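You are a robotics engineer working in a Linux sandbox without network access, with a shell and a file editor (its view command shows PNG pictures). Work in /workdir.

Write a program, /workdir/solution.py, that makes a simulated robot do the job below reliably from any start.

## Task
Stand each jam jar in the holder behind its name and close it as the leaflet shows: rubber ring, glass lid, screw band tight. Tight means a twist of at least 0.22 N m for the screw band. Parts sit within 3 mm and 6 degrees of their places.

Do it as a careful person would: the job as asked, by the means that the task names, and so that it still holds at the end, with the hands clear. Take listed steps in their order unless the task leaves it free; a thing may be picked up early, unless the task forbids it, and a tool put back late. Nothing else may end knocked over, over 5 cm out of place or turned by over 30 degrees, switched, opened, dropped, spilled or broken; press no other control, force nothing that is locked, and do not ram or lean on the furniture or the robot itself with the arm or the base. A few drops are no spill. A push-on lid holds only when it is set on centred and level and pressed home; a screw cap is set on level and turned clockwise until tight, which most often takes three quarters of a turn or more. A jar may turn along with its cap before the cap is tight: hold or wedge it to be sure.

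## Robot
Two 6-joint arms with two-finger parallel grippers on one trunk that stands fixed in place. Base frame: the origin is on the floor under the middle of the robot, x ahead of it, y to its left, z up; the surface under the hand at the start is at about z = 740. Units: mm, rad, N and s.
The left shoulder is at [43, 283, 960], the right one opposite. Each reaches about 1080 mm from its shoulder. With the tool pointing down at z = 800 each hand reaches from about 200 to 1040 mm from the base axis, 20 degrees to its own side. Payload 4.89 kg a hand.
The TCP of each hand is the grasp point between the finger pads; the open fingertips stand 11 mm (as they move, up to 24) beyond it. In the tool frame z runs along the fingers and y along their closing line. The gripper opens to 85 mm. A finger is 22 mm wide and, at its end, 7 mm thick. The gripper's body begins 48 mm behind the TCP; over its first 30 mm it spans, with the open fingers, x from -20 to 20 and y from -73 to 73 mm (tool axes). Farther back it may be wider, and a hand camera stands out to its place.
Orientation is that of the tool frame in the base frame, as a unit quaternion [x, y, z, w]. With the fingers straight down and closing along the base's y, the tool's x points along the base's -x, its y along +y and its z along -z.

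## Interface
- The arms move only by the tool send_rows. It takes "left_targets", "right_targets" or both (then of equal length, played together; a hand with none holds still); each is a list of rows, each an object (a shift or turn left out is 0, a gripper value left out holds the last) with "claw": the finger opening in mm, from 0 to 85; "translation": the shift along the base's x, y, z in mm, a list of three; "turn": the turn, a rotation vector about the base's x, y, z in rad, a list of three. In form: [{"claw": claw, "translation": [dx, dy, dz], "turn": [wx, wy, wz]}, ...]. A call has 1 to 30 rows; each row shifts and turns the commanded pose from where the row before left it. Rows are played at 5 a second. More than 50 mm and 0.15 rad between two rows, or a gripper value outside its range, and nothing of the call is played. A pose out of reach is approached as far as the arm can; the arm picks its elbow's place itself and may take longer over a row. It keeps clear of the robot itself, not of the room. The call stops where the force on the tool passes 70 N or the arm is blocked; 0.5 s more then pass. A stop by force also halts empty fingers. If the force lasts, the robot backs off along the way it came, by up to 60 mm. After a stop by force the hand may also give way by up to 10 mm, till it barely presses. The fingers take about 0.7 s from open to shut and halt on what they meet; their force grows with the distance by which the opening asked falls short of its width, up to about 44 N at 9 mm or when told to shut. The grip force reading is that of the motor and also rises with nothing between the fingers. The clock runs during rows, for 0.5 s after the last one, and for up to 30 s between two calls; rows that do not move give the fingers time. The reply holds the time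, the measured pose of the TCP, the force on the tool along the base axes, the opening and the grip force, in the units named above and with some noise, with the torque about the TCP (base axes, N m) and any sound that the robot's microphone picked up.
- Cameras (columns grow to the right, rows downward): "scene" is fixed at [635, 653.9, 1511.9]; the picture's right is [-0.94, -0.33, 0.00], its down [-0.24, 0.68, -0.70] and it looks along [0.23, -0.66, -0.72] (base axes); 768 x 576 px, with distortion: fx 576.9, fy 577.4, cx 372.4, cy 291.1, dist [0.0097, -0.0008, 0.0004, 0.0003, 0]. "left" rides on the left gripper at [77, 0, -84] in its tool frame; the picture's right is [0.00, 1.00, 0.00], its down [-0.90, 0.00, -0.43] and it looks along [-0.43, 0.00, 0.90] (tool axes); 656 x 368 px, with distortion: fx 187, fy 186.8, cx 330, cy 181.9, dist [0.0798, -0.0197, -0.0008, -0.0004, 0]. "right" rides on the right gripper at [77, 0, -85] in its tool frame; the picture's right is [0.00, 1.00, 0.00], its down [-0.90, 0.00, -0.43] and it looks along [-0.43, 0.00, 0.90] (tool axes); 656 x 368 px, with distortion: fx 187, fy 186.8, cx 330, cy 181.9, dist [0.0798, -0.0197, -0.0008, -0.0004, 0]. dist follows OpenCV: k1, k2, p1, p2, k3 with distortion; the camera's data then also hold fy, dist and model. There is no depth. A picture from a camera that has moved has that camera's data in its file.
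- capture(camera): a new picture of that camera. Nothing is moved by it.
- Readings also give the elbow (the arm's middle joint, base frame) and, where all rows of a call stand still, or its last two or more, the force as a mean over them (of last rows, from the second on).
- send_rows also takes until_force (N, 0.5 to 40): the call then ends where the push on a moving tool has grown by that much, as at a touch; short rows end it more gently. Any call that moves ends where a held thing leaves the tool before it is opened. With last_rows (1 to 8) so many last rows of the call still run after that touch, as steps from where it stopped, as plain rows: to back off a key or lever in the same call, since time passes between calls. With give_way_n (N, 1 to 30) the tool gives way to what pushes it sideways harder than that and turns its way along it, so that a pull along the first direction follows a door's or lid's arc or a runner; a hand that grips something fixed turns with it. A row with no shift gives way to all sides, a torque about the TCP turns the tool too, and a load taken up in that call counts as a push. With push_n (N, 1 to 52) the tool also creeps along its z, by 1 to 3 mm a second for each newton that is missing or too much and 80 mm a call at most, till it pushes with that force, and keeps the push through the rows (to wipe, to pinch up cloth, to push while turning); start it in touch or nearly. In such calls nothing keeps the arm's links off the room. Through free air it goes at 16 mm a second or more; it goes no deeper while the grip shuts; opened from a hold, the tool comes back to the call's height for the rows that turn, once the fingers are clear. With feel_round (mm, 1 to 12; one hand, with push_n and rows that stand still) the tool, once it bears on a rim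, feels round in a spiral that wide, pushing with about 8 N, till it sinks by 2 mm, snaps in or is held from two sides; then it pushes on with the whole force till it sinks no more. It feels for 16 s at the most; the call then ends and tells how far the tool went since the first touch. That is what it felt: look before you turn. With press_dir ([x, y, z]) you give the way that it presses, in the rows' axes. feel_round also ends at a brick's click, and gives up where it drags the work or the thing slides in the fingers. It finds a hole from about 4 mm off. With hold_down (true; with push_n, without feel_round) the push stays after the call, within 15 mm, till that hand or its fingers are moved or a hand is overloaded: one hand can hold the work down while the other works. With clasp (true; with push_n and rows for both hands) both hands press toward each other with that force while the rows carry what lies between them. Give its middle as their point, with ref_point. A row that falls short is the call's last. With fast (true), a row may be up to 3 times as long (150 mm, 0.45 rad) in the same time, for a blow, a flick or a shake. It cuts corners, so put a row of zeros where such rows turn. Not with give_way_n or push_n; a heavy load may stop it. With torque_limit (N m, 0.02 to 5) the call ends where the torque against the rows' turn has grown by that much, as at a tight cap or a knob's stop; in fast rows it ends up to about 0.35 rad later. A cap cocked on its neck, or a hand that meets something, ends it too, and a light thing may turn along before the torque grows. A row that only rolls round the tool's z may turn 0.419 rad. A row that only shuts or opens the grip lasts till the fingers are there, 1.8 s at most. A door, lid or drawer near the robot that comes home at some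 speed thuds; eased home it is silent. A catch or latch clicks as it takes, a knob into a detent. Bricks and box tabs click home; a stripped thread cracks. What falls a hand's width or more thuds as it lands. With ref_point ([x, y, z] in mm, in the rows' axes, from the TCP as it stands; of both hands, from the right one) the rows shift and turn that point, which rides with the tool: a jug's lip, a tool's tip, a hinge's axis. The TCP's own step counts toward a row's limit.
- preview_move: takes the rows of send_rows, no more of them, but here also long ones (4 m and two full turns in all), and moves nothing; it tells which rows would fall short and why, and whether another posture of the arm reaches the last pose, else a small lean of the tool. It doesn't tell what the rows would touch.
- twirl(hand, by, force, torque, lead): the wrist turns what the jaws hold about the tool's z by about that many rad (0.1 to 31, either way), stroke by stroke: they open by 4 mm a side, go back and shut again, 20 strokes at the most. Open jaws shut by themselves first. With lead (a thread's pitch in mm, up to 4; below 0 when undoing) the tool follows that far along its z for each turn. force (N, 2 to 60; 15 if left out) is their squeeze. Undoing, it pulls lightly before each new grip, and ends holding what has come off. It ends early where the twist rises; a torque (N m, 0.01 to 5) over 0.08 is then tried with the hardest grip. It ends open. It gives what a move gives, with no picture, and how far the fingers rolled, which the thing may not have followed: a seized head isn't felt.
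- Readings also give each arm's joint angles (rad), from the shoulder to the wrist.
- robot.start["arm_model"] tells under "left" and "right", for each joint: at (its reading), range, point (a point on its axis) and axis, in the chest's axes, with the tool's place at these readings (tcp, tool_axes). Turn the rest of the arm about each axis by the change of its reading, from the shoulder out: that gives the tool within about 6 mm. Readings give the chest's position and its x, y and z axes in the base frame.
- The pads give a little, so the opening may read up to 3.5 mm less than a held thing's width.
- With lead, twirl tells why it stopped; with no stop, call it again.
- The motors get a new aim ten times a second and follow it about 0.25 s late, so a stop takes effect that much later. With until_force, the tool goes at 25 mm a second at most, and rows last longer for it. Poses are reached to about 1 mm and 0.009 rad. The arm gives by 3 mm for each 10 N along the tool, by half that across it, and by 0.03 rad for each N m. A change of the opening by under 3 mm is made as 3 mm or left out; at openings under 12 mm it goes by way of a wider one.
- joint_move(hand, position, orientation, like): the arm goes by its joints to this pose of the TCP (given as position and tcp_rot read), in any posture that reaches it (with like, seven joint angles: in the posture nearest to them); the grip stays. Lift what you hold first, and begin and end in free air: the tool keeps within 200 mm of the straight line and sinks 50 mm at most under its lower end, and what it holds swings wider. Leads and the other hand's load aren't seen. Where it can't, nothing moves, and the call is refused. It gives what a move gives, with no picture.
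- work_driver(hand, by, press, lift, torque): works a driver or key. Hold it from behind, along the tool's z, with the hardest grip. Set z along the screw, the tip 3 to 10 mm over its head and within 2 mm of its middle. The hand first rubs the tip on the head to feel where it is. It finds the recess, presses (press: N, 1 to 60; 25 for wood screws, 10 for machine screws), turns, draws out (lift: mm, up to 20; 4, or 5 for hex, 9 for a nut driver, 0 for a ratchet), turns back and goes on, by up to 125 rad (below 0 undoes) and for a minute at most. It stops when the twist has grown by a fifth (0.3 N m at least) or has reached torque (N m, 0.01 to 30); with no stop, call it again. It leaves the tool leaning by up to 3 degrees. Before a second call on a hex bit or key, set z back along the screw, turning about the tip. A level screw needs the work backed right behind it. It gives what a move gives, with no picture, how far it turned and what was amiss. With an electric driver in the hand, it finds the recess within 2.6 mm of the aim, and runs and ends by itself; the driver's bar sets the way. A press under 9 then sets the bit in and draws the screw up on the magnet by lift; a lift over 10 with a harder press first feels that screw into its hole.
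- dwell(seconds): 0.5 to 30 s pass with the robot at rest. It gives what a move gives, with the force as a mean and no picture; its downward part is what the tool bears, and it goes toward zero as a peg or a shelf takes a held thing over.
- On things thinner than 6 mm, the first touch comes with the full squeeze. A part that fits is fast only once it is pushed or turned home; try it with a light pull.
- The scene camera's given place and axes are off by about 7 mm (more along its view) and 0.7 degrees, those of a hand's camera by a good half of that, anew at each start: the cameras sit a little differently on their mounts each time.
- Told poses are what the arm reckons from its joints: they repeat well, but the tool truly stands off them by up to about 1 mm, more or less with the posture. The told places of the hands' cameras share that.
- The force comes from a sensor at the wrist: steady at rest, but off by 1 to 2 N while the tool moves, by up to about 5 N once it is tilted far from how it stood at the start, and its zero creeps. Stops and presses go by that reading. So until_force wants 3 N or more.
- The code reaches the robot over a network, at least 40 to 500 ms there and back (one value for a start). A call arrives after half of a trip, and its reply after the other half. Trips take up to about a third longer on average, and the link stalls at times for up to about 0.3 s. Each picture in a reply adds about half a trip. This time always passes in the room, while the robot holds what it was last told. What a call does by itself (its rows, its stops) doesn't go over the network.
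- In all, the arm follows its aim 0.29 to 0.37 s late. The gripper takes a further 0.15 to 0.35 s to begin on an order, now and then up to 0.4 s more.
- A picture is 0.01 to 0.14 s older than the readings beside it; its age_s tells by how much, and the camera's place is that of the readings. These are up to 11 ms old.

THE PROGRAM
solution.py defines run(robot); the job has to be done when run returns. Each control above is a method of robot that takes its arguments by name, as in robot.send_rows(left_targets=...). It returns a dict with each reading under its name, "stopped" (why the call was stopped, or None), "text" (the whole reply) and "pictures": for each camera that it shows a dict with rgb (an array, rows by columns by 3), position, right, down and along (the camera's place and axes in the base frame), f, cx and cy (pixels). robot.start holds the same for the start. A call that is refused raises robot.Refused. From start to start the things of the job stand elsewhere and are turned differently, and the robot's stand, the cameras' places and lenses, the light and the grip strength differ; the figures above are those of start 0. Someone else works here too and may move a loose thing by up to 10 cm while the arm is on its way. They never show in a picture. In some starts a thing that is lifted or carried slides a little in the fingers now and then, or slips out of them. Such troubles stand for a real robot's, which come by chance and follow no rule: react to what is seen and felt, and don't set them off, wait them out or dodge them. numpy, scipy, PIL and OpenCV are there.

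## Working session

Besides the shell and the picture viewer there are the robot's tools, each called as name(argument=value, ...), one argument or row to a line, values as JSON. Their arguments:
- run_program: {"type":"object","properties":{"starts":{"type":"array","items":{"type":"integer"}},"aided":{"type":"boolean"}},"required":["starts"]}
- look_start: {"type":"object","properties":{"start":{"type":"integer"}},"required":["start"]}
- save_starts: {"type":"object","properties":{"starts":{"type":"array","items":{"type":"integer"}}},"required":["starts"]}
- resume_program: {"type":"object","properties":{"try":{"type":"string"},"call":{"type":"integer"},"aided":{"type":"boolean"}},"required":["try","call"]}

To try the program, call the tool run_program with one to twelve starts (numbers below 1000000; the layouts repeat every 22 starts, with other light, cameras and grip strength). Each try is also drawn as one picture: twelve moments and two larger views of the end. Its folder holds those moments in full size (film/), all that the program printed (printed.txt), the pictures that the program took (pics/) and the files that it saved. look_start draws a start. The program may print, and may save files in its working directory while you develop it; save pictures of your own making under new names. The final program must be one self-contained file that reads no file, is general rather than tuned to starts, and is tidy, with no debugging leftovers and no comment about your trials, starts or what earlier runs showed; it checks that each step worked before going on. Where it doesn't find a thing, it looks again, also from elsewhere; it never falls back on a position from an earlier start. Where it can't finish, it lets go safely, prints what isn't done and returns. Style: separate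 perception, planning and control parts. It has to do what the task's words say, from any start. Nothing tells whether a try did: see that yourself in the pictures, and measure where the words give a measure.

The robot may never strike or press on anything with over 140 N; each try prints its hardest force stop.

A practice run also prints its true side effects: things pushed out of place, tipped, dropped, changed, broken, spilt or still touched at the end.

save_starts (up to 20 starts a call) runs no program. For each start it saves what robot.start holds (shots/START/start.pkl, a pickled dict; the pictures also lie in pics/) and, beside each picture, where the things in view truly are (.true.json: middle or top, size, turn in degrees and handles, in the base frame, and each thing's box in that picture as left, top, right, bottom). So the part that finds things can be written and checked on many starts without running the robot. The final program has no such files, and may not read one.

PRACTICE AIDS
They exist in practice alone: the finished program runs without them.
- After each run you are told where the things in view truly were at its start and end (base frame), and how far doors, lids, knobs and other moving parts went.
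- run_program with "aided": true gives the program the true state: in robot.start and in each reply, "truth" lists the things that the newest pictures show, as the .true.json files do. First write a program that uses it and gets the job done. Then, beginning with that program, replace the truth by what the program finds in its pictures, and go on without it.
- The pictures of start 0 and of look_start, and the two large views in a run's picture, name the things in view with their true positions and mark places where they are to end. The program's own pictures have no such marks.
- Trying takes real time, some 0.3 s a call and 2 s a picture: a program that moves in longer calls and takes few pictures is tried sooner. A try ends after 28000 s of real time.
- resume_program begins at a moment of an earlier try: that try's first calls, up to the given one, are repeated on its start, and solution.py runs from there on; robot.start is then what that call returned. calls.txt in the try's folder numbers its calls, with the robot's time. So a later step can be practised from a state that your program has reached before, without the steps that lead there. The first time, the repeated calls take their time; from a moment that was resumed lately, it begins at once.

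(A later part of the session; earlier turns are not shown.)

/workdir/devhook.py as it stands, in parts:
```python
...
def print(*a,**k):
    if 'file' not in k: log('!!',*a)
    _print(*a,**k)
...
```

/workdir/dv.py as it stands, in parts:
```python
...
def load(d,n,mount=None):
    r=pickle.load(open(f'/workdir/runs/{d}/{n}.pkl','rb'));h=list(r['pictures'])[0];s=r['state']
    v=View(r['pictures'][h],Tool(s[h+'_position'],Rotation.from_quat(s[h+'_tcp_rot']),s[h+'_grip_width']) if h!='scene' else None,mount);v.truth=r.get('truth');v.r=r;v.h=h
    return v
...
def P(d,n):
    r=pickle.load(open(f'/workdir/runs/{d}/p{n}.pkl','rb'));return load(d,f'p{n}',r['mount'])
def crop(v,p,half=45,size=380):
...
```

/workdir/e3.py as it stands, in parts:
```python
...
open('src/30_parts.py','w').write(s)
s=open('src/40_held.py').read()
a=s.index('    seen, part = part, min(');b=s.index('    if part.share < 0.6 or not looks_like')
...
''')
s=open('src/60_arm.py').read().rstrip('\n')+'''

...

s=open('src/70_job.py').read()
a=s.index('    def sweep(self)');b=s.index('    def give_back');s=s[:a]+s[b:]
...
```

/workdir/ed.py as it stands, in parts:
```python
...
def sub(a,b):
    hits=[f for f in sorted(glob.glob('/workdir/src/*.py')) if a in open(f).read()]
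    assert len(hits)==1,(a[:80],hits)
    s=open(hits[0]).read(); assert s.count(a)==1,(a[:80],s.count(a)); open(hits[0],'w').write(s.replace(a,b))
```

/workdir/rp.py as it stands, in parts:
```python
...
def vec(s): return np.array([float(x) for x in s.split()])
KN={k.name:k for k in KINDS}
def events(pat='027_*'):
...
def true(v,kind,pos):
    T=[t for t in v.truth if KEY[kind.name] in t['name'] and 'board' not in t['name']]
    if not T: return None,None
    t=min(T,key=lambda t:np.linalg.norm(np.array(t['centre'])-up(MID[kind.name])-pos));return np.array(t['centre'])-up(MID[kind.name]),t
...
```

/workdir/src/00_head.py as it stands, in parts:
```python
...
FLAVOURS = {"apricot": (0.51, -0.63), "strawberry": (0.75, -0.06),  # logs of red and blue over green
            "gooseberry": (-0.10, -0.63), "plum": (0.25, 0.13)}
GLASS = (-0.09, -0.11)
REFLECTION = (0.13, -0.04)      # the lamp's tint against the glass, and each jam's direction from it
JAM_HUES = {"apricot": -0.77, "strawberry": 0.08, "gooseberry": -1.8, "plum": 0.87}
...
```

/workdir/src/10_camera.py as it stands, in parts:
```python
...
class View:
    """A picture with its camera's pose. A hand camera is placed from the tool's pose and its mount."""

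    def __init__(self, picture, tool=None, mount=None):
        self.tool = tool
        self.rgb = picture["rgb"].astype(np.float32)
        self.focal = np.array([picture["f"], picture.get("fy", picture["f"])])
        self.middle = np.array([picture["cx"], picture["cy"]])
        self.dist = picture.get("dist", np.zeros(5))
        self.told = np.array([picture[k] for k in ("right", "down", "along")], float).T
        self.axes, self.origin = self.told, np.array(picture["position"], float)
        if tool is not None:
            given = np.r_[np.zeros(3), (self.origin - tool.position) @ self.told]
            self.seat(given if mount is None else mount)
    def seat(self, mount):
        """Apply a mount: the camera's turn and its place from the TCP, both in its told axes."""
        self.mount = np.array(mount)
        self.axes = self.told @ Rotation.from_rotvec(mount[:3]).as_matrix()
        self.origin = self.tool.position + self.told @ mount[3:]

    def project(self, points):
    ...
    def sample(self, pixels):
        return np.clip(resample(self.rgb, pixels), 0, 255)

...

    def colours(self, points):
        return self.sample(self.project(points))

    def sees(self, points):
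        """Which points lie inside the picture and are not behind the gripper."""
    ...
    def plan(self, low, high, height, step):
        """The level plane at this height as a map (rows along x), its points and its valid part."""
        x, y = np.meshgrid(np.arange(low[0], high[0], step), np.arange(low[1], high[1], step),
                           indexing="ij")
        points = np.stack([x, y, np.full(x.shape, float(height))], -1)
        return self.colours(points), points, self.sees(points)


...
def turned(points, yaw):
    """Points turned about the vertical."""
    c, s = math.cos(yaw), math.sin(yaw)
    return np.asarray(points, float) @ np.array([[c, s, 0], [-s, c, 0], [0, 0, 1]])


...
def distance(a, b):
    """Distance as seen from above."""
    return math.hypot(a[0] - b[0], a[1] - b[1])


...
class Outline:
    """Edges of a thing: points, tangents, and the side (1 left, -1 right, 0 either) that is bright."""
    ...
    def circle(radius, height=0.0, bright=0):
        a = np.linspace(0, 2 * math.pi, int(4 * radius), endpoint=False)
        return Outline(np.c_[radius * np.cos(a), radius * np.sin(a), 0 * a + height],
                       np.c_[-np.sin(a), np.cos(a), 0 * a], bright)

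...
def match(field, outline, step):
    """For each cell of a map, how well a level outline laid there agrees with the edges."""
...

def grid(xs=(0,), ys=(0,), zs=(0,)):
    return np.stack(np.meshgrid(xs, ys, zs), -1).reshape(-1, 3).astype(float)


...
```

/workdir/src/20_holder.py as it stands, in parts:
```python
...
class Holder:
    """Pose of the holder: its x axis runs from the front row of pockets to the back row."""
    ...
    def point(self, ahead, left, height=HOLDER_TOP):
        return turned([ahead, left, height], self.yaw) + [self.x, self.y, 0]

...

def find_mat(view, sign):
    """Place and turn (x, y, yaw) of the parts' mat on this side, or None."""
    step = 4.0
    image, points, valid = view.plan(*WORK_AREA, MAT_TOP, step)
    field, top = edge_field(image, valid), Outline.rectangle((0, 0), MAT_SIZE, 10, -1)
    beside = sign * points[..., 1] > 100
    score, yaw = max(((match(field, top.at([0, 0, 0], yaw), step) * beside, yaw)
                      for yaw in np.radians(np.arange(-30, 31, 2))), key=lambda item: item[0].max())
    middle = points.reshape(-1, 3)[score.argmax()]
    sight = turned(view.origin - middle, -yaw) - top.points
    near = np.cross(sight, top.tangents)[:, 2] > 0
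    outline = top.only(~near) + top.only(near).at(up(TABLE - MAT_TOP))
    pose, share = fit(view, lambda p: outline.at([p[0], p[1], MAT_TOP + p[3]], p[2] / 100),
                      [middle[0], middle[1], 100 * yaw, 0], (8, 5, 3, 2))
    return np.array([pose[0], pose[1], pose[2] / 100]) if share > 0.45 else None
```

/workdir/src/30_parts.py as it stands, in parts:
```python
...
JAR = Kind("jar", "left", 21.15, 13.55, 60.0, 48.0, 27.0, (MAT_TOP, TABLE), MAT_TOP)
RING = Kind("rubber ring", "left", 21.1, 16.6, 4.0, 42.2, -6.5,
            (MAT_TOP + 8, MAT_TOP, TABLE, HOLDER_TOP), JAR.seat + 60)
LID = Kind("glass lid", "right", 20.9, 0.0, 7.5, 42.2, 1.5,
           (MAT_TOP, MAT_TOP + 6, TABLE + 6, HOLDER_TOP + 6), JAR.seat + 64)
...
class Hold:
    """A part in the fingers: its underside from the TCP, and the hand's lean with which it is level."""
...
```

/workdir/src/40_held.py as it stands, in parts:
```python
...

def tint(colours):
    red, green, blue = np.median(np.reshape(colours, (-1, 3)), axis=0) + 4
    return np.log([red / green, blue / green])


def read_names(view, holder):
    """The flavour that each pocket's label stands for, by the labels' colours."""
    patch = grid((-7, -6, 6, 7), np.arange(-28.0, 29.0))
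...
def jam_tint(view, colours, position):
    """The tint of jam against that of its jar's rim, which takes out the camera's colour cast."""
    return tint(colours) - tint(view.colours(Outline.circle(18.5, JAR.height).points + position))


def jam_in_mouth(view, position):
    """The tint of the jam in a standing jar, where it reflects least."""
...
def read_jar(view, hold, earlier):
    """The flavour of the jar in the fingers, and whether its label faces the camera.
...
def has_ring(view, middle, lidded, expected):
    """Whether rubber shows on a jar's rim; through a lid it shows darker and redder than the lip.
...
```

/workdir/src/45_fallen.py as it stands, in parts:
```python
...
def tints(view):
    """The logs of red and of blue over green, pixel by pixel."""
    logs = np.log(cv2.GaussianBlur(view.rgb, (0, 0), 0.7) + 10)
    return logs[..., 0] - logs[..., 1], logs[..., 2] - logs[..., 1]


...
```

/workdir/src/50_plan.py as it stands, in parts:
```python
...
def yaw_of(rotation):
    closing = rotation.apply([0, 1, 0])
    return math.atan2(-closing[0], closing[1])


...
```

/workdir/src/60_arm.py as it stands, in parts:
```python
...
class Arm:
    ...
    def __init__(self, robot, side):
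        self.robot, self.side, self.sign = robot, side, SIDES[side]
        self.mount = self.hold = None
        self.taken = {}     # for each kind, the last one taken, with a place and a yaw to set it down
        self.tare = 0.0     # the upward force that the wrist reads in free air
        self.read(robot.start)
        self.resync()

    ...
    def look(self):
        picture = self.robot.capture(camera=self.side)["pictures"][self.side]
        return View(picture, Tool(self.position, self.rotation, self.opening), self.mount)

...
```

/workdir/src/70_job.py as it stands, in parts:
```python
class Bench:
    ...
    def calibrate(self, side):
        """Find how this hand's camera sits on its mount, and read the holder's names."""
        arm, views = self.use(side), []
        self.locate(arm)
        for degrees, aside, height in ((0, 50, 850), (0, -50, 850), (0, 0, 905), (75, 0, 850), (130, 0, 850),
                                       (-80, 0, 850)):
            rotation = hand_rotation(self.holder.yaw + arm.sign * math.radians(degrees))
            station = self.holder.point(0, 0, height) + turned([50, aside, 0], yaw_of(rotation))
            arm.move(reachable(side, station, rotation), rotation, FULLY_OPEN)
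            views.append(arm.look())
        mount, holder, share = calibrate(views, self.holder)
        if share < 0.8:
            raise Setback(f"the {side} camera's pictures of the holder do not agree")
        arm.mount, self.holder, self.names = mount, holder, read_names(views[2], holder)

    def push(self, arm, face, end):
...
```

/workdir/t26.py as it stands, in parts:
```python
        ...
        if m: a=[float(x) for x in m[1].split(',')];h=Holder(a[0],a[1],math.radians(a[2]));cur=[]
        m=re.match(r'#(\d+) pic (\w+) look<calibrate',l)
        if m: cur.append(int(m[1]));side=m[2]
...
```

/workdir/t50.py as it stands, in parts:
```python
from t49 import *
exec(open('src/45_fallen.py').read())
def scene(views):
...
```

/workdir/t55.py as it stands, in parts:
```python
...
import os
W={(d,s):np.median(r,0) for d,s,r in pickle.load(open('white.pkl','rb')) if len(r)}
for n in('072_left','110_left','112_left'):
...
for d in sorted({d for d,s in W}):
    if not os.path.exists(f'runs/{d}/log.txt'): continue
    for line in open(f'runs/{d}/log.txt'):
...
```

```bash
cd /workdir; cat ed.py; cat > e4.py <<'EOF'
from ed import sub
sub('src/10_camera.py','''    """A picture with its camera's pose. A hand camera is placed from the tool's pose and its mount."""

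    def __init__(self, picture, tool=None, mount=None):
        self.tool = tool
''','''    """A picture with its camera's pose. A hand camera is placed from the tool's pose and its mount."""

    def __init__(self, picture, tool=None, mount=None, gains=(1.0, 1.0, 1.0)):
        self.tool, self.gains = tool, np.array(gains, np.float32)
''')
sub('src/10_camera.py','''    def colours(self, points):
        return self.sample(self.project(points))
''','''    def balanced(self, colours):
        """These colours without the camera's colour cast."""
        return np.minimum(colours * self.gains, 255)

    def colours(self, points):
        return self.balanced(self.sample(self.project(points)))
''')
sub('src/10_camera.py','return self.colours(points), points, self.sees(points)','return self.sample(self.project(points)), points, self.sees(points)')
sub('src/45_fallen.py','cv2.GaussianBlur(view.rgb, (0, 0), 0.7)','cv2.GaussianBlur(view.balanced(view.rgb), (0, 0), 0.7)')
sub('src/00_head.py','GLASS = (-0.09, -0.11)\n','GLASS, MARBLE = (-0.09, -0.11), (0.04, -0.07)\n')
sub('src/20_holder.py','''def find_mat(view, sign):''','''def white_balance(views, holder):
    """The gains that give the holder's bare marble its known tint; none is below 1, so glare stays white."""
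    bare = turned(grid(np.arange(-70.0, 80, 3), (-79, -77, -3, 0, 3, 77, 79)), holder.yaw) + holder.point(0, 0)
    colours = np.vstack([view.sample(view.project(bare))[view.sees(bare)] for view in views])
    brightest = colours.max(1)
    red, blue = MARBLE - tint(colours[brightest <= max(245, np.percentile(brightest, 5))])
    gains = np.exp([red, 0, blue])
    return gains / gains.min()


def find_mat(view, sign):''')
sub('src/40_held.py','''def tint(colours):
    red, green, blue = np.median(np.reshape(colours, (-1, 3)), axis=0) + 4
    return np.log([red / green, blue / green])


''','')
sub('src/10_camera.py','''def grid(xs=''','''def tint(colours):
    """The logs of red and of blue over green."""
    red, green, blue = np.median(np.reshape(colours, (-1, 3)), axis=0) + 4
    return np.log([red / green, blue / green])


def grid(xs=''')
sub('src/60_arm.py','''        self.mount = self.hold = None
''','''        self.mount = self.hold = None
        self.gains = np.ones(3)
''')
sub('src/60_arm.py','self.opening), self.mount)','self.opening), self.mount, self.gains)')
sub('src/70_job.py','''"""Find how this hand's camera sits on its mount, and read the holder's names."""''','''"""Find how this hand's camera sits on its mount and what cast it has; read the holder's names."""''')
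sub('src/70_job.py','''        arm.mount, self.holder, self.names = mount, holder, read_names(views[2], holder)
''','''        arm.mount, self.holder = mount, holder
        arm.gains = views[2].gains = white_balance(views, holder)
        self.names = read_names(views[2], holder)
''')
EOF
python3 e4.py; cat > t57.py <<'EOF'
from dv import *
import os
W={(d,s):np.median(r,0) for d,s,r in pickle.load(open('white.pkl','rb')) if len(r)}
G={}
for d in sorted({d for d,s in W}):
    if not os.path.exists(f'runs/{d}/log.txt'): continue
    pics=[]
    for line in open(f'runs/{d}/log.txt'):
        if ' pic ' in line and 'look<calibrate' in line: pics.append(int(line.split()[0][1:]))
        if '= calibrate' in line:
            if all(os.path.exists(f'runs/{d}/p{n}.pkl') for n in pics[-6:]):
                vs=[P(d,n) for n in pics[-6:]]
                x,y,a=map(float,line.split('H(')[1].split(')')[0].split(','))
                m=line.replace('[',' ').replace(']',' ').split()[2:8];m=np.array(m,float);m[:3]=np.radians(m[:3])
                for v in vs: v.seat(m)
                g=white_balance(vs,Holder(x,y,math.radians(a)));G[d,vs[0].h]=g
                w=MARBLE-np.log(g[[0,2]]/g[1])
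                if (d,vs[0].h) in W and np.abs(w-W[d,vs[0].h][:2]).max()>0.02: print(d,vs[0].h,w,W[d,vs[0].h])
pickle.dump(G,open('gains.pkl','wb'));print(len(G),np.percentile([g.max() for g in G.values()],[0,50,90,100]))
EOF
OMP_NUM_THREADS=1 timeout 570 python3 t57.py
```

```text
import glob
def sub(a,b):
    hits=[f for f in sorted(glob.glob('/workdir/src/*.py')) if a in open(f).read()]
    assert len(hits)==1,(a[:80],hits)
    s=open(hits[0]).read(); assert s.count(a)==1,(a[:80],s.count(a)); open(hits[0],'w').write(s.replace(a,b))Traceback (most recent call last):
  File "/workdir/e4.py", line 2, in <module>
    sub('src/10_camera.py','''    """A picture with its camera's pose. A hand camera is placed from the tool's pose and its mount."""
    ~~~^^^^^^^^^^^^^^^^^^^^^^^^^^^^^^^^^^^^^^^^^^^^^^^^^^^^^^^^^^^^^^^^^^^^^^^^^^^^^^^^^^^^^^^^^^^^^^^^^^^^^^^^^^^^^^^^^^^^^^^^^^^^^^
    
    
    ...<5 lines>...
            self.tool, self.gains = tool, np.array(gains, np.float32)
            ^^^^^^^^^^^^^^^^^^^^^^^^^^^^^^^^^^^^^^^^^^^^^^^^^^^^^^^^^
    ''')
    ^^^^
TypeError: sub() takes 2 positional arguments but 3 were given
Traceback (most recent call last):
  File "/workdir/t57.py", line 16, in <module>
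    g=white_balance(vs,Holder(x,y,math.radians(a)));G[d,vs[0].h]=g
      ^^^^^^^^^^^^^
NameError: name 'white_balance' is not defined
```

```bash
cd /workdir; sed -i -E "s/^sub\('src\/[0-9a-z_]+\.py',/sub(/" e4.py; python3 e4.py && OMP_NUM_THREADS=1 timeout 570 python3 t57.py
```

```text
031_start11 right [ 0.06 -0.11] [  0.07  -0.13   0.42 238.4 ]
034_start106 right [ 0.05 -0.1 ] [  0.07  -0.14   0.36 245.6 ]
034_start108 right [ 0.04 -0.11] [  0.05  -0.13   0.38 251.03]
037_start139 right [ 0.03 -0.07] [  0.02  -0.05   0.97 210.  ]
96 [1.   1.03 1.09 1.21]
```

```bash
cd /workdir; cat rp.py; echo ----; cat t47.py; echo ----; cat t48.py; echo ---; grep -l read_pocket t*.py; grep -l read_jar t*.py
```

```text
# replay helper: yields (dir, picture number, function, line, previous lines) from logs
from dv import *
import re,os
def vec(s): return np.array([float(x) for x in s.split()])
KN={k.name:k for k in KINDS}
def events(pat='027_*'):
    for d in sorted(glob.glob('/workdir/runs/'+pat)):
        n=None;by=None
        if not os.path.exists(d+'/log.txt'): continue
        for l in open(d+'/log.txt'):
            m=re.match(r'#(\d+) pic \w+ (\S+)',l)
            if m: n=int(m[1]);by=m[2]
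            m=re.match(r'  = (\w+) (.*)',l)
            if m: yield d.split('/')[-1],n,by,m[1],m[2]
def holds(pat='027_*'):
    last=None
    for d,n,by,f,t in events(pat):
        if f=='measure_closely' and t!='None': k=KN[t.split(' [')[0]];last=None
        if f=='measure_hold':
            m=re.match(r'(.*) off \[(.*?)\] d \[(.*?)\] lean (\S+) dl (\S+)',t)
            if m:
                k=KN[m[1]];h=Hold(k,vec(m[2])-vec(m[3]),math.radians(float(m[4])-float(m[5])),k.width);last=Hold(k,vec(m[2]),math.radians(float(m[4])),k.width)
                yield d,n,h,last
            elif last: yield d,n,last,None
import os
M2=pickle.load(open('/workdir/mounts2.pkl','rb')) if os.path.exists('/workdir/mounts2.pkl') else {}
def Q(d,n):
    v=P(d,n)
    if (d,v.h) in M2: v.seat(M2[d,v.h])
    return v
KEY={'jar':'jam jar','rubber ring':'ring','glass lid':'lid','screw band':'band'};MID={'jar':31,'rubber ring':2,'glass lid':1,'screw band':10}
def true(v,kind,pos):
    T=[t for t in v.truth if KEY[kind.name] in t['name'] and 'board' not in t['name']]
    if not T: return None,None
    t=min(T,key=lambda t:np.linalg.norm(np.array(t['centre'])-up(MID[kind.name])-pos));return np.array(t['centre'])-up(MID[kind.name]),t
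def radial(v,o,c):
    """median radial offset (mm) of the picture's edge from outline o about centre c"""
    t=trace(v,o,2);out=(o.points-c)*[1,1,0];out/=np.linalg.norm(out,axis=1,keepdims=True)
    sc=((v.project(o.points+out)-v.project(o.points))*t[1]).sum(1);w=(t[2]>0.4)&(np.abs(sc)>.3)
    return -np.median(misfit(v,o.points,t)[w]/t[2][w]/sc[w]) if w.sum()>8 else np.nan
----
import pickle,glob,sys,re,numpy as np
# every distinct off-seat ring pose / non-upright jar pose seen in truth
for d in sorted(sum((glob.glob('runs/'+p) for p in sys.argv[1:]),[])):
    seen=[];out=[]
    for n in sorted(int(re.findall(r'p(\d+)\.pkl',f)[0]) for f in glob.glob(f'{d}/p*.pkl')):
        r=pickle.load(open(f'{d}/p{n}.pkl','rb'))
        if any(b in('still_holds','check_hold') for b in r['by']): continue
        for t in r.get('truth') or []:
            c=np.array(t['centre']);nm=t['name']
            odd=(('rubber ring' in nm and (abs(c[2]-762)>0.5 or 5<t['tilt']<175) and c[2]<810) or ('jam jar' in nm and 'board' not in nm and t['tilt']>8 and c[2]<830)
                 or ('glass lid' in nm and abs(c[2]-753)>0.5 and c[2]<810) or ('screw band' in nm and (abs(c[2]-762)>1.5 or t['tilt']>8) and c[2]<810))
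            if odd and not any(m==nm and np.linalg.norm(c-q)<5 for m,q in seen):
                seen.append((nm,c));out.append(f"#{n} {nm[:8]} {c.astype(int).tolist()} t{t['tilt']}")
    if out: print(d[5:],'; '.join(out[:9]))
----
import pickle,glob,sys,re,numpy as np
# things that turned up at a new resting place without the hand
for d in sorted(sum((glob.glob('runs/'+p) for p in sys.argv[1:]),[])):
    known={};out=[];H=None;first={}
    T={}
    for l in open(d+'/log.txt'):
        m=re.match(r'#(\d+) t([\d.]+)',l)
        if m: T[int(m[1])]=float(m[2])
    for n in sorted(int(re.findall(r'p(\d+)\.pkl',f)[0]) for f in glob.glob(f'{d}/p*.pkl')):
        r=pickle.load(open(f'{d}/p{n}.pkl','rb'));t0=T.get(n-1,0)
        for t in r.get('truth') or []:
            c=np.array(t['centre']);nm=t['name']
            if 'holder' in nm:
                if H is not None and np.linalg.norm(c-H)>12 and not any(b in('draw','give_back') for b in r['by']): out.append(f"t{t0:.0f} holder {(c-H)[:2]}")
                H=c;continue
            k=[x for x in('jam jar','rubber ring','glass lid','screw band') if x in nm and 'board' not in nm]
            if not k or c[2]>{'jam jar':786,'rubber ring':765,'glass lid':762,'screw band':766}[k[0]]: continue
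            if k[0]=='jam jar' and H is not None and np.linalg.norm((c-H)[:2])<75: continue
            K=known.setdefault(nm,[]);lim=1 if k[0]=='jam jar' else 4
            dist=min([np.linalg.norm(c-q) for q in K],default=99)
            if dist>8:
                if len(K)>=lim: out.append(f"t{t0:.0f} {nm[:10]} {c.astype(int).tolist()} d{dist:.0f}")
                K.append(c)
    print(d[5:],'; '.join(out[:5]))
---
t33.py
t38.py
t44.py
```

```bash
cd /workdir; cat > t58.py <<'EOF'
import pickle,numpy as np
np.set_printoptions(precision=2,suppress=True,linewidth=200)
R=pickle.load(open('faces.pkl','rb'));G=pickle.load(open('gains.pkl','rb'))
side={'jar':'left','rubber ring':'left','glass lid':'right','screw band':'right'}
def test(k,face,core):
    red,green,blue=face
    if k=='rubber ring': return red > 1.35 * green and core[0] < 1.25 * core[1]
    if k=='screw band':
        brass = red > 215 or blue < 0.85 * green < 0.95 * red < 1.55 * green
        return brass and (core[0] < 0.8 * red or core[2] > 1.4 * blue)
    glass = face.min() > 215 or (red < 1.08 * green and blue > 0.75 * green)
    plain = np.ptp(core / face) < 0.22 * np.max(core / face) and core.sum() > 0.8 * face.sum()
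    return glass and (plain or k=='jar')
from collections import Counter
C=Counter()
for d,n,k,w,f,c,sh,close,dist in R:
    g=G.get((d,side[k]))
    if g is None: continue
    f2,c2=np.minimum(f*g,256),np.minimum(c*g,256)
    C[k,test(k,f,c),test(k,f2,c2)]+=1
    if not test(k,f2,c2): print(d,n,k,f2,c2,round(sh,2),close,round(dist))
print(C)
EOF
python3 t58.py | tail -40; grep -B8 "cannot be taken" runs/037_start139/log.txt | cut -c1-230 | head -30
```

```text
Counter({('rubber ring', np.True_, np.True_): 1999, ('screw band', np.True_, np.True_): 735, ('glass lid', np.True_, np.True_): 709, ('jar', np.True_, np.True_): 588})
#436 t645.0 r move<go<look_from [899.4, -270.6, 949.8] [0.1, 0.0, 0.0] F [0.2, 0.0, -0.5] Mz -0.01 w 85.3 0.0 
#437 pic right look<look_from<search
  = find_parts screw band [ 939. -326.  752.]1.00 [ 939. -165.  752.]0.99 [ 939. -406.  752.]0.91
#438 t647.1 r move<go<look_from [938.9, -325.6, 850.1] [0.2, 0.0, 0.0] F [0.3, 0.1, 0.3] Mz -0.01 w 85.3 0.1 
#439 t648.6 r move<go<look_from [939.2, -325.4, 825.7] [0.2, 0.0, 0.0] F [0.9, 0.2, -0.3] Mz 0.0 w 85.3 0.1 
#440 pic right look<look_from<fetch
  = measure_closely None
  = find_parts screw band [ 933. -264.  752.]1.00 [ 939. -164.  752.]0.98 [ 939. -405.  752.]0.97
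!! Setback: a screw band cannot be taken where it was seen.
```

```bash
cd /workdir; cat t38.py; echo -----; cat t44.py; echo ----; cat t33.py | head -30
```

```text
from rp import *
import sys
# collect all read_jar cases: picture, hold, true flavour
cases=[]
for pat in ('02[1-9]_*','03*'):
    last=None
    for d,n,by,f,t in events(pat):
        if f=='measure_hold':
            m=re.match(r'(.*) off \[(.*?)\] d \[(.*?)\] lean (\S+) dl (\S+)',t)
            if m: k=KN[m[1]];last=Hold(k,vec(m[2]),math.radians(float(m[4])),k.width)
        if f=='read_jar':
            v=Q(d,n);pos=v.tool.position+turned(last.offset,yaw_of(v.tool.rotation))
            p,T=true(v,JAR,pos)
            if T is None: continue
            cases.append((d,n,last.offset,last.lean,T['name'],T['yaw'],t))
pickle.dump(cases,open('jarcases.pkl','wb'))
print(len(cases))
for d,n,off,lean,name,yaw,t in cases:
    v=Q(d,n);h=Hold(JAR,off,lean,48)
    def front(heights):
        points = grid((-JAR_WIDTH / 2,), np.arange(-13.0, 13.5), heights) + h.offset
        return v.colours(turned(points, yaw_of(v.tool.rotation)) + v.tool.position)
    jam=front(np.arange(42.0, 46.5))
    ds=sorted((np.linalg.norm(tint(jam)-FLAVOURS[k]),k) for k in FLAVOURS)
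    if ds[0][0]>0.2 or name[:4]!=ds[0][1][:4]: print(d,n,name[:10],t,tint(jam),np.median(jam,0),round(ds[0][0],2),round(ds[1][0],2))
-----
from rp import *
cl=pickle.load(open('jarclose.pkl','rb'));H={}
for d,n,off,lean,name,yaw,t in pickle.load(open('jarcases.pkl','rb')):
    c=[x for x in cl if x[0]==d and x[1]<n]
    if not c: continue
    c=c[-1];assert c[4]==name
    e=jam_in_mouth(P(d,c[1]),c[2]);v=P(d,n);h=Hold(JAR,off,lean,48)
    Y=yaw_of(v.tool.rotation);pos=v.tool.position+turned(off,Y)
    jam=v.colours(turned(grid((-24,), np.arange(-13.0, 13.5), np.arange(42.0, 46.5)),Y)+pos)
    lab=v.colours(turned(grid((-24,), np.arange(-13.0, 13.5), np.arange(23.0, 37)),Y)+pos)
    x=(jam_tint(v,jam,pos)+e)/2-REFLECTION
    H.setdefault(name[:4],[]).append([np.arctan2(x[1],x[0]),np.hypot(*x)])
    r=read_jar(v,h,e)
    tl=abs(wrap(math.radians(yaw+90)-Y,np.pi))<.7
    H.setdefault(('label',bool(tl)),[]).append([np.percentile(lab[:,2],70)/(1.7*np.median(jam[:,2])+10),0])
    if r[0][:4]!=name[:4] or r[1]!=tl: print(d,n,name,r,tl)
for k in H: print(k,len(H[k]),np.percentile(H[k],[0,10,50,90,100],axis=0).T.tolist().__repr__()[:0],*np.percentile(H[k],[0,10,50,90,100],axis=0).T)
----
from rp import *
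from collections import defaultdict
C=pickle.load(open('cases.pkl','rb'));R=defaultdict(list);K={'ring':RING,'lid':LID,'band':BAND}
for d,n,c,fl,st,nt,by in C:
    if by=='screw_band' and d.startswith('025'): continue
    v=Q(d,n);ks=[k for k,z in st]
    if by=='tighten' and 'band' not in ks: ks+=['band']
    want=[JAR]+[K[k] for k in dict.fromkeys(ks)]
    exps=[want,list(KINDS[:max(KINDS.index(want[-1]),1)]),list(KINDS[:KINDS.index(want[-1])+2])]
    for e in exps:
        r=read_pocket(v,c,e,fl)
        if r is None or r[0]!=want or distance(r[1],c)>1.8: print('X',d,n,by,ks,fl,'exp',len(e),r and ([k.name for k in r[0]],r[1]-c))
    if want[-1] in(LID,BAND):
        for k in(LID,BAND): R[want[-1].name,k.name].append(measure_seated(v,k,c).share)
    else:
        R[want[-1].name,'band'].append(measure_seated(v,BAND,c).share)
        if want[-1] is RING and by=='lay_lid': o=ring_offset(v,r[1]);R['off','lid'].append(np.linalg.norm(o));np.linalg.norm(o)>1.2 and print('off',d,n,st,o,true(v,RING,np.r_[c,812])[0][:2]-c,true(v,RING,np.r_[c,812])[1]['tilt'])
for k,x in sorted(R.items()): print(k,len(x),np.percentile(x,[0,3,50,97,100]))
```

```bash
cd /workdir; cat >> dv.py <<'EOF'
import os as _os
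GAINS=pickle.load(open('/workdir/gains.pkl','rb')) if _os.path.exists('/workdir/gains.pkl') else {}
def B(d,n):
    v=P(d,n);v.gains=np.array(v.r.get('gains',GAINS.get((d,v.h),np.ones(3))),np.float32);return v
EOF
cat > t59.py <<'EOF'
from rp import *
H={};S=Counter();cur=None
for d,n,by,f,t in events(sys.argv[1]):
    if not os.path.exists(f'runs/{d}/p{n}.pkl'): continue
    if f=='measure_closely' and t.startswith('jar'): close=(n,vec(t.split('[')[1].split(']')[0]))
    if f=='measure_hold':
        m=re.match(r'(.*) off \[(.*?)\] d \[(.*?)\] lean (\S+) dl (\S+)',t)
        if m: k=KN[m[1]];last=Hold(k,vec(m[2]),math.radians(float(m[4])),k.width)
    if f=='read_jar':
        for mode,L in(('raw',P),('bal',B)):
            v=L(d,n);Y=yaw_of(v.tool.rotation);pos=v.tool.position+turned(last.offset,Y)
            p,T=true(v,JAR,pos) if v.truth else (None,None)
            name=T['name'][:4] if T else t[2:6]
            e=jam_in_mouth(L(d,close[0]),close[1])
            jam=v.colours(turned(grid((-24,), np.arange(-13.0, 13.5), np.arange(42.0, 46.5)),Y)+pos)
            lab=v.colours(turned(grid((-24,), np.arange(-13.0, 13.5), np.arange(23.0, 37)),Y)+pos)
            x=(jam_tint(v,jam,pos)+e)/2-REFLECTION
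            H.setdefault((mode,name),[]).append([np.arctan2(x[1],x[0]),np.hypot(*x)])
            r=read_jar(v,last,e)
            H.setdefault((mode,'label',r[1]),[]).append([np.percentile(lab[:,2],70)/(1.8*np.median(jam[:,2])+11),0])
            if str(r)!=t.strip() or r[0][:4]!=name: print(mode,d,n,name,r,t)
    if f=='read_pocket' and t!='None':
        ks=eval(t.split(']')[0]+']');mid=vec(t.split('[')[2].split(']')[0])
        for mode,L in(('raw',P),('bal',B)):
            v=L(d,n)
            if not v.truth: continue
            p,T=true(v,JAR,np.r_[mid,752])
            if T is None or distance(p,mid)>5: continue
            fl=T['name'].split()[0]
            core=tint(v.colours(Outline.circle(6.0).points+[*mid,RING.seat]))
            lid=' lid' in ks
            H.setdefault((mode,'lidded',lid,fl[:4]),[]).append([np.linalg.norm(core-GLASS),np.linalg.norm(core-FLAVOURS[fl])])
            if 'band' in ks: continue
            height=LID.seat+6 if lid else RING.seat+RING.height
            rim,lip=(v.colours(Outline.circle(r,height).points+[*mid,0])+4 for r in(19,14.5))
            red=rim[:,0]/rim[:,1]
            H.setdefault((mode,'ring',lid,'ring' in ks),[]).append([np.median(rim[:,1])/np.median(lip[:,1]),np.median(red)/np.median(lip[:,0]/lip[:,1])] if lid else np.percentile(red,[88,50]))
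            if has_ring(v,mid,lid,'ring' in ks)!=('ring' in ks): print(mode,'ring',d,n,ks)
for k in sorted(H,key=lambda k:str(k[1:])+k[0]): print(k,len(H[k]),*np.percentile(H[k],[0,2,50,98,100],axis=0).T)
EOF
OMP_NUM_THREADS=1 timeout 570 python3 t59.py '03[2-7]_*'
```

```text
('bal', 'apri') 43 [-0.96 -0.9  -0.71 -0.62 -0.56] [0.4  0.4  0.49 0.61 0.62]
('raw', 'apri') 43 [-0.96 -0.89 -0.72 -0.61 -0.56] [0.4  0.4  0.49 0.61 0.61]
('bal', 'goos') 44 [-2.04 -1.95 -1.81 -1.71 -1.69] [0.13 0.18 0.33 0.43 0.48]
('raw', 'goos') 44 [-2.04 -1.95 -1.81 -1.71 -1.69] [0.13 0.18 0.33 0.43 0.48]
('bal', 'label', False) 37 [0.38 0.38 0.6  0.85 0.88] [0. 0. 0. 0. 0.]
('raw', 'label', False) 37 [0.38 0.38 0.6  0.84 0.87] [0. 0. 0. 0. 0.]
('bal', 'label', True) 136 [1.03 1.17 1.54 1.98 2.21] [0. 0. 0. 0. 0.]
('raw', 'label', True) 136 [1.02 1.17 1.54 1.98 2.2 ] [0. 0. 0. 0. 0.]
('bal', 'lidded', False, 'apri') 293 [0.47 0.53 0.73 0.88 0.91] [0.01 0.03 0.14 0.28 0.33]
('raw', 'lidded', False, 'apri') 293 [0.37 0.52 0.73 0.91 0.97] [0.02 0.03 0.14 0.28 0.44]
('bal', 'lidded', False, 'goos') 332 [0.29 0.4  0.56 0.64 0.67] [0.01 0.03 0.07 0.16 0.55]
('raw', 'lidded', False, 'goos') 332 [0.29 0.4  0.55 0.65 0.68] [0.   0.01 0.07 0.19 0.55]
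('bal', 'lidded', False, 'plum') 270 [0.27 0.33 0.51 0.65 0.68] [0.01 0.02 0.1  0.23 0.26]
('raw', 'lidded', False, 'plum') 270 [0.27 0.33 0.51 0.66 0.68] [0.01 0.02 0.1  0.25 0.27]
('bal', 'lidded', False, 'stra') 307 [0.43 0.73 0.93 1.12 1.22] [0.   0.02 0.1  0.28 0.42]
('raw', 'lidded', False, 'stra') 307 [0.42 0.67 0.93 1.14 1.25] [0.01 0.02 0.1  0.31 0.42]
('bal', 'lidded', True, 'apri') 104 [0.   0.01 0.03 0.07 0.08] [0.75 0.75 0.77 0.81 0.81]
('raw', 'lidded', True, 'apri') 104 [0.   0.   0.05 0.14 0.15] [0.64 0.65 0.76 0.83 0.83]
('bal', 'lidded', True, 'goos') 116 [0.   0.01 0.02 0.07 0.07] [0.47 0.48 0.51 0.56 0.56]
('raw', 'lidded', True, 'goos') 116 [0.01 0.01 0.04 0.14 0.14] [0.44 0.45 0.5  0.59 0.59]
('bal', 'lidded', True, 'plum') 112 [0.   0.   0.02 0.07 0.07] [0.34 0.35 0.41 0.43 0.44]
('raw', 'lidded', True, 'plum') 112 [0.   0.01 0.04 0.14 0.14] [0.34 0.34 0.42 0.45 0.45]
('bal', 'lidded', True, 'stra') 108 [0.   0.   0.02 0.07 0.07] [0.77 0.77 0.82 0.85 0.85]
('raw', 'lidded', True, 'stra') 108 [0.   0.   0.04 0.15 0.15] [0.73 0.73 0.81 0.88 0.88]
('bal', 'plum') 42 [0.66 0.7  0.88 1.04 1.15] [0.15 0.16 0.24 0.42 0.45]
('raw', 'plum') 42 [0.67 0.7  0.87 1.03 1.14] [0.15 0.16 0.24 0.42 0.45]
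('bal', 'ring', False, False) 681 [0.84 0.88 0.93 0.99 2.42] [0.83 0.88 0.92 0.97 0.98]
('raw', 'ring', False, False) 681 [0.84 0.86 0.93 1.   2.35] [0.83 0.85 0.92 0.98 1.01]
('bal', 'ring', False, True) 521 [2.19 2.38 2.49 2.65 2.83] [1.49 2.03 2.33 2.53 2.57]
('raw', 'ring', False, True) 521 [2.16 2.31 2.5  2.72 2.84] [1.49 2.03 2.33 2.59 2.77]
('bal', 'ring', True, True) 252 [0.74 0.74 0.78 0.86 0.87] [1.03 1.04 1.11 1.23 1.25]
('raw', 'ring', True, True) 252 [0.74 0.74 0.78 0.86 0.87] [1.03 1.04 1.11 1.23 1.25]
('bal', 'stra') 44 [0.   0.02 0.12 0.23 0.24] [0.34 0.47 0.57 0.82 0.94]
('raw', 'stra') 44 [0.   0.02 0.12 0.23 0.24] [0.34 0.46 0.57 0.82 0.94]
```

```bash
cd /workdir; for d in runs/027_* runs/031_* runs/032_* runs/033_* runs/034_* runs/037_* runs/038_*; do s=$(grep -h Setback $d/printed.txt 2>/dev/null | sort | uniq -c | sort -rn | head -3 | cut -c5-120 | tr '\n' ';'); [ -n "$s" ] && echo "${d#runs/} $s"; done | cut -c1-300; ls shots | tr '\n' ' '
```

```text
027_start11  18 Setback: a rubber ring slipped out of the fingers.;  1 Setback: a jar cannot be taken where it was seen.;
027_start12   5 Setback: a rubber ring cannot be taken where it was seen.;  3 Setback: a band did not get tight.;  1 Setback: a rubber ring slipped out of the fingers.;
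027_start14   9 Setback: a band did not go over its lid.;  8 Setback: the fingers met something beside a screw band.;  6 Setback: a rubber ring slipped out of the fingers.;
027_start15   7 Setback: a rubber ring slipped out of the fingers.;  3 Setback: the place for a part was not seen.;  3 Setback: a rubber ring cannot be taken where it was seen.;
027_start18   6 Setback: the right camera's pictures of the holder do not agree.;
027_start20  11 Setback: the place for a part was not seen.;  6 Setback: the fingers met something beside a jar.;  6 Setback: a rubber ring slipped out of the fingers.;
027_start3   6 Setback: no rubber ring was found.;  6 Setback: a glass lid did not go down to its seat.;  1 Setback: the fingers did not meet the jar's rim.;
027_start4   2 Setback: the fingers did not meet the jar's rim.;  1 Setback: a rubber ring slid in the fingers.;  1 Setback: a jar cannot be taken where it was seen.;
027_start6   6 Setback: the right camera's pictures of the holder do not agree.;  6 Setback: the fingers met something beside the holder.;
027_start7   1 Setback: the rubber ring for gooseberry is no longer in its place.;  1 Setback: the fingers did not meet the jar's rim.;  1 Setback: a screw band cannot be taken where it was seen.;
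027_start9   6 Setback: the right camera's pictures of the holder do not agree.;  6 Setback: the holder was not found.;
031_start12   3 Setback: the right camera's pictures of the holder do not agree.;
031_start14   9 Setback: a second jar looks like plum.;  1 Setback: the right hand did not arrive (stopped in row 5 (right hand): the held thing left the tool; the command;
031_start15   8 Setback: no rubber ring was found.;  1 Setback: the pocket for apricot now holds jar.;  1 Setback: a rubber ring slipped out of the fingers.;
031_start18   1 Setback: the right hand did not arrive (it fell short).;
031_start19   2 Setback: a screw band cannot be taken where it was seen.;  1 Setback: the fingers did not close on a jar.;
031_start20   2 Setback: a second jar looks like plum.;  1 Setback: the fingers missed the holder's pockets.;
031_start21   1 Setback: a rubber ring slipped out of the fingers.;
031_start3   1 Setback: the right hand did not arrive (it fell short).;
031_start6   2 Setback: no screw band was found.;  1 Setback: the fingers did not close on a jar.;
033_start0   3 Setback: a rubber ring slipped out of the fingers.;  2 Setback: no rubber ring was found.;  1 Setback: the pocket for gooseberry now holds jar.;
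033_start1   3 Setback: a rubber ring slipped out of the fingers.;  1 Setback: the pocket for gooseberry now holds jar.;  1 Setback: no rubber ring was found.;
033_start13   2 Setback: the pocket for gooseberry now holds jar.;  2 Setback: no rubber ring was found.;  2 Setback: a rubber ring slipped out of the fingers.;
033_start14   2 Setback: the fingers did not close on a rubber ring.;  2 Setback: a rubber ring slipped out of the fingers.;  1 Setback: the pocket for gooseberry now holds jar.;
033_start17   5 Setback: the fingers met something beside a rubber ring.;  4 Setback: a rubber ring slipped out of the fingers.;  3 Setback: the left hand did not arrive (it fell short).;
033_start2   3 Setback: a rubber ring slipped out of the fingers.;  1 Setback: the pocket for gooseberry now holds jar.;  1 Setback: no rubber ring was found.;
033_start5   4 Setback: no rubber ring was found.;  2 Setback: the pocket for gooseberry now holds jar.;  2 Setback: a rubber ring slipped out of the fingers.;
033_start8   3 Setback: a rubber ring slipped out of the fingers.;  2 Setback: no rubber ring was found.;  1 Setback: the pocket for gooseberry now holds jar.;
034_start100   1 Setback: the pocket for gooseberry now holds jar.;  1 Setback: no rubber ring was found.;
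034_start102   8 Setback: no rubber ring was found.;  1 Setback: the pocket for apricot now holds jar.;
034_start106   2 Setback: the fingers met something beside a jar.;
034_start108   1 Setback: the right camera's pictures of the holder do not agree.;
034_start109   7 Setback: no jar was found.;  4 Setback: a rubber ring slipped out of the fingers.;  2 Setback: a leaning rubber ring has to be laid flat first.;
037_start138   1 Setback: a jar slipped out of the fingers.;
037_start139   1 Setback: a screw band cannot be taken where it was seen.;
037_start140   1 Setback: the fingers did not close on a jar.;
037_start141   1 Setback: the left hand did not arrive (stopped in row 5 (left hand): the held thing left the tool; the commanded;
037_start143   1 Setback: a jar cannot be taken where it was seen.;
037_start144   1 Setback: a rubber ring slipped out of the fingers.;
038_start200   1 Setback: the left hand did not arrive (stopped in row 5 (left hand): the held thing left the tool; the commanded;  1 Setback: a screw band cannot be taken where it was seen.;
038_start202  27 Setback: the fingers met something beside a fallen jar.;  3 Setback: a jar cannot be taken where it was seen.;  1 Setback: no jar lay ready to be taken.;
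038_start203   1 Setback: a screw band cannot be taken where it was seen.;
038_start206   1 Setback: the left hand did not arrive (stopped in row 5 (left hand): the held thing left the tool; the commanded;
0 1 10 11 12 13 14 15 16 17 18 19 2 20 21 22 23 24 25 26 27 28 29 3 30 31 32 33 34 35 36 37 38 39 4 5 6 7 8 9 
```

save_starts(
  starts=[300,301,302,303,304,305,306,307,308,309,310,311,312,313,314,315,316,317,318,319],
)

```text
shots/300: start.pkl, pics/000_scene.true.json, pics/000_right.true.json, pics/000_left.true.json
shots/301: start.pkl, pics/000_scene.true.json, pics/000_right.true.json, pics/000_left.true.json
shots/302: start.pkl, pics/000_scene.true.json, pics/000_right.true.json, pics/000_left.true.json
shots/303: start.pkl, pics/000_scene.true.json, pics/000_right.true.json, pics/000_left.true.json
shots/304: start.pkl, pics/000_scene.true.json, pics/000_right.true.json, pics/000_left.true.json
shots/305: start.pkl, pics/000_scene.true.json, pics/000_right.true.json, pics/000_left.true.json
shots/306: start.pkl, pics/000_scene.true.json, pics/000_right.true.json, pics/000_left.true.json
shots/307: start.pkl, pics/000_scene.true.json, pics/000_right.true.json, pics/000_left.true.json
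shots/308: start.pkl, pics/000_scene.true.json, pics/000_right.true.json, pics/000_left.true.json
shots/309: start.pkl, pics/000_scene.true.json, pics/000_right.true.json, pics/000_left.true.json
shots/310: start.pkl, pics/000_scene.true.json, pics/000_right.true.json, pics/000_left.true.json
shots/311: start.pkl, pics/000_scene.true.json, pics/000_right.true.json, pics/000_left.true.json
shots/312: start.pkl, pics/000_scene.true.json, pics/000_right.true.json, pics/000_left.true.json
shots/313: start.pkl, pics/000_scene.true.json, pics/000_right.true.json, pics/000_left.true.json
shots/314: start.pkl, pics/000_scene.true.json, pics/000_right.true.json, pics/000_left.true.json
shots/315: start.pkl, pics/000_scene.true.json, pics/000_right.true.json, pics/000_left.true.json
shots/316: start.pkl, pics/000_scene.true.json, pics/000_right.true.json, pics/000_left.true.json
shots/317: start.pkl, pics/000_scene.true.json, pics/000_right.true.json, pics/000_left.true.json
shots/318: start.pkl, pics/000_scene.true.json, pics/000_right.true.json, pics/000_left.true.json
shots/319: start.pkl, pics/000_scene.true.json, pics/000_right.true.json, pics/000_left.true.json
```

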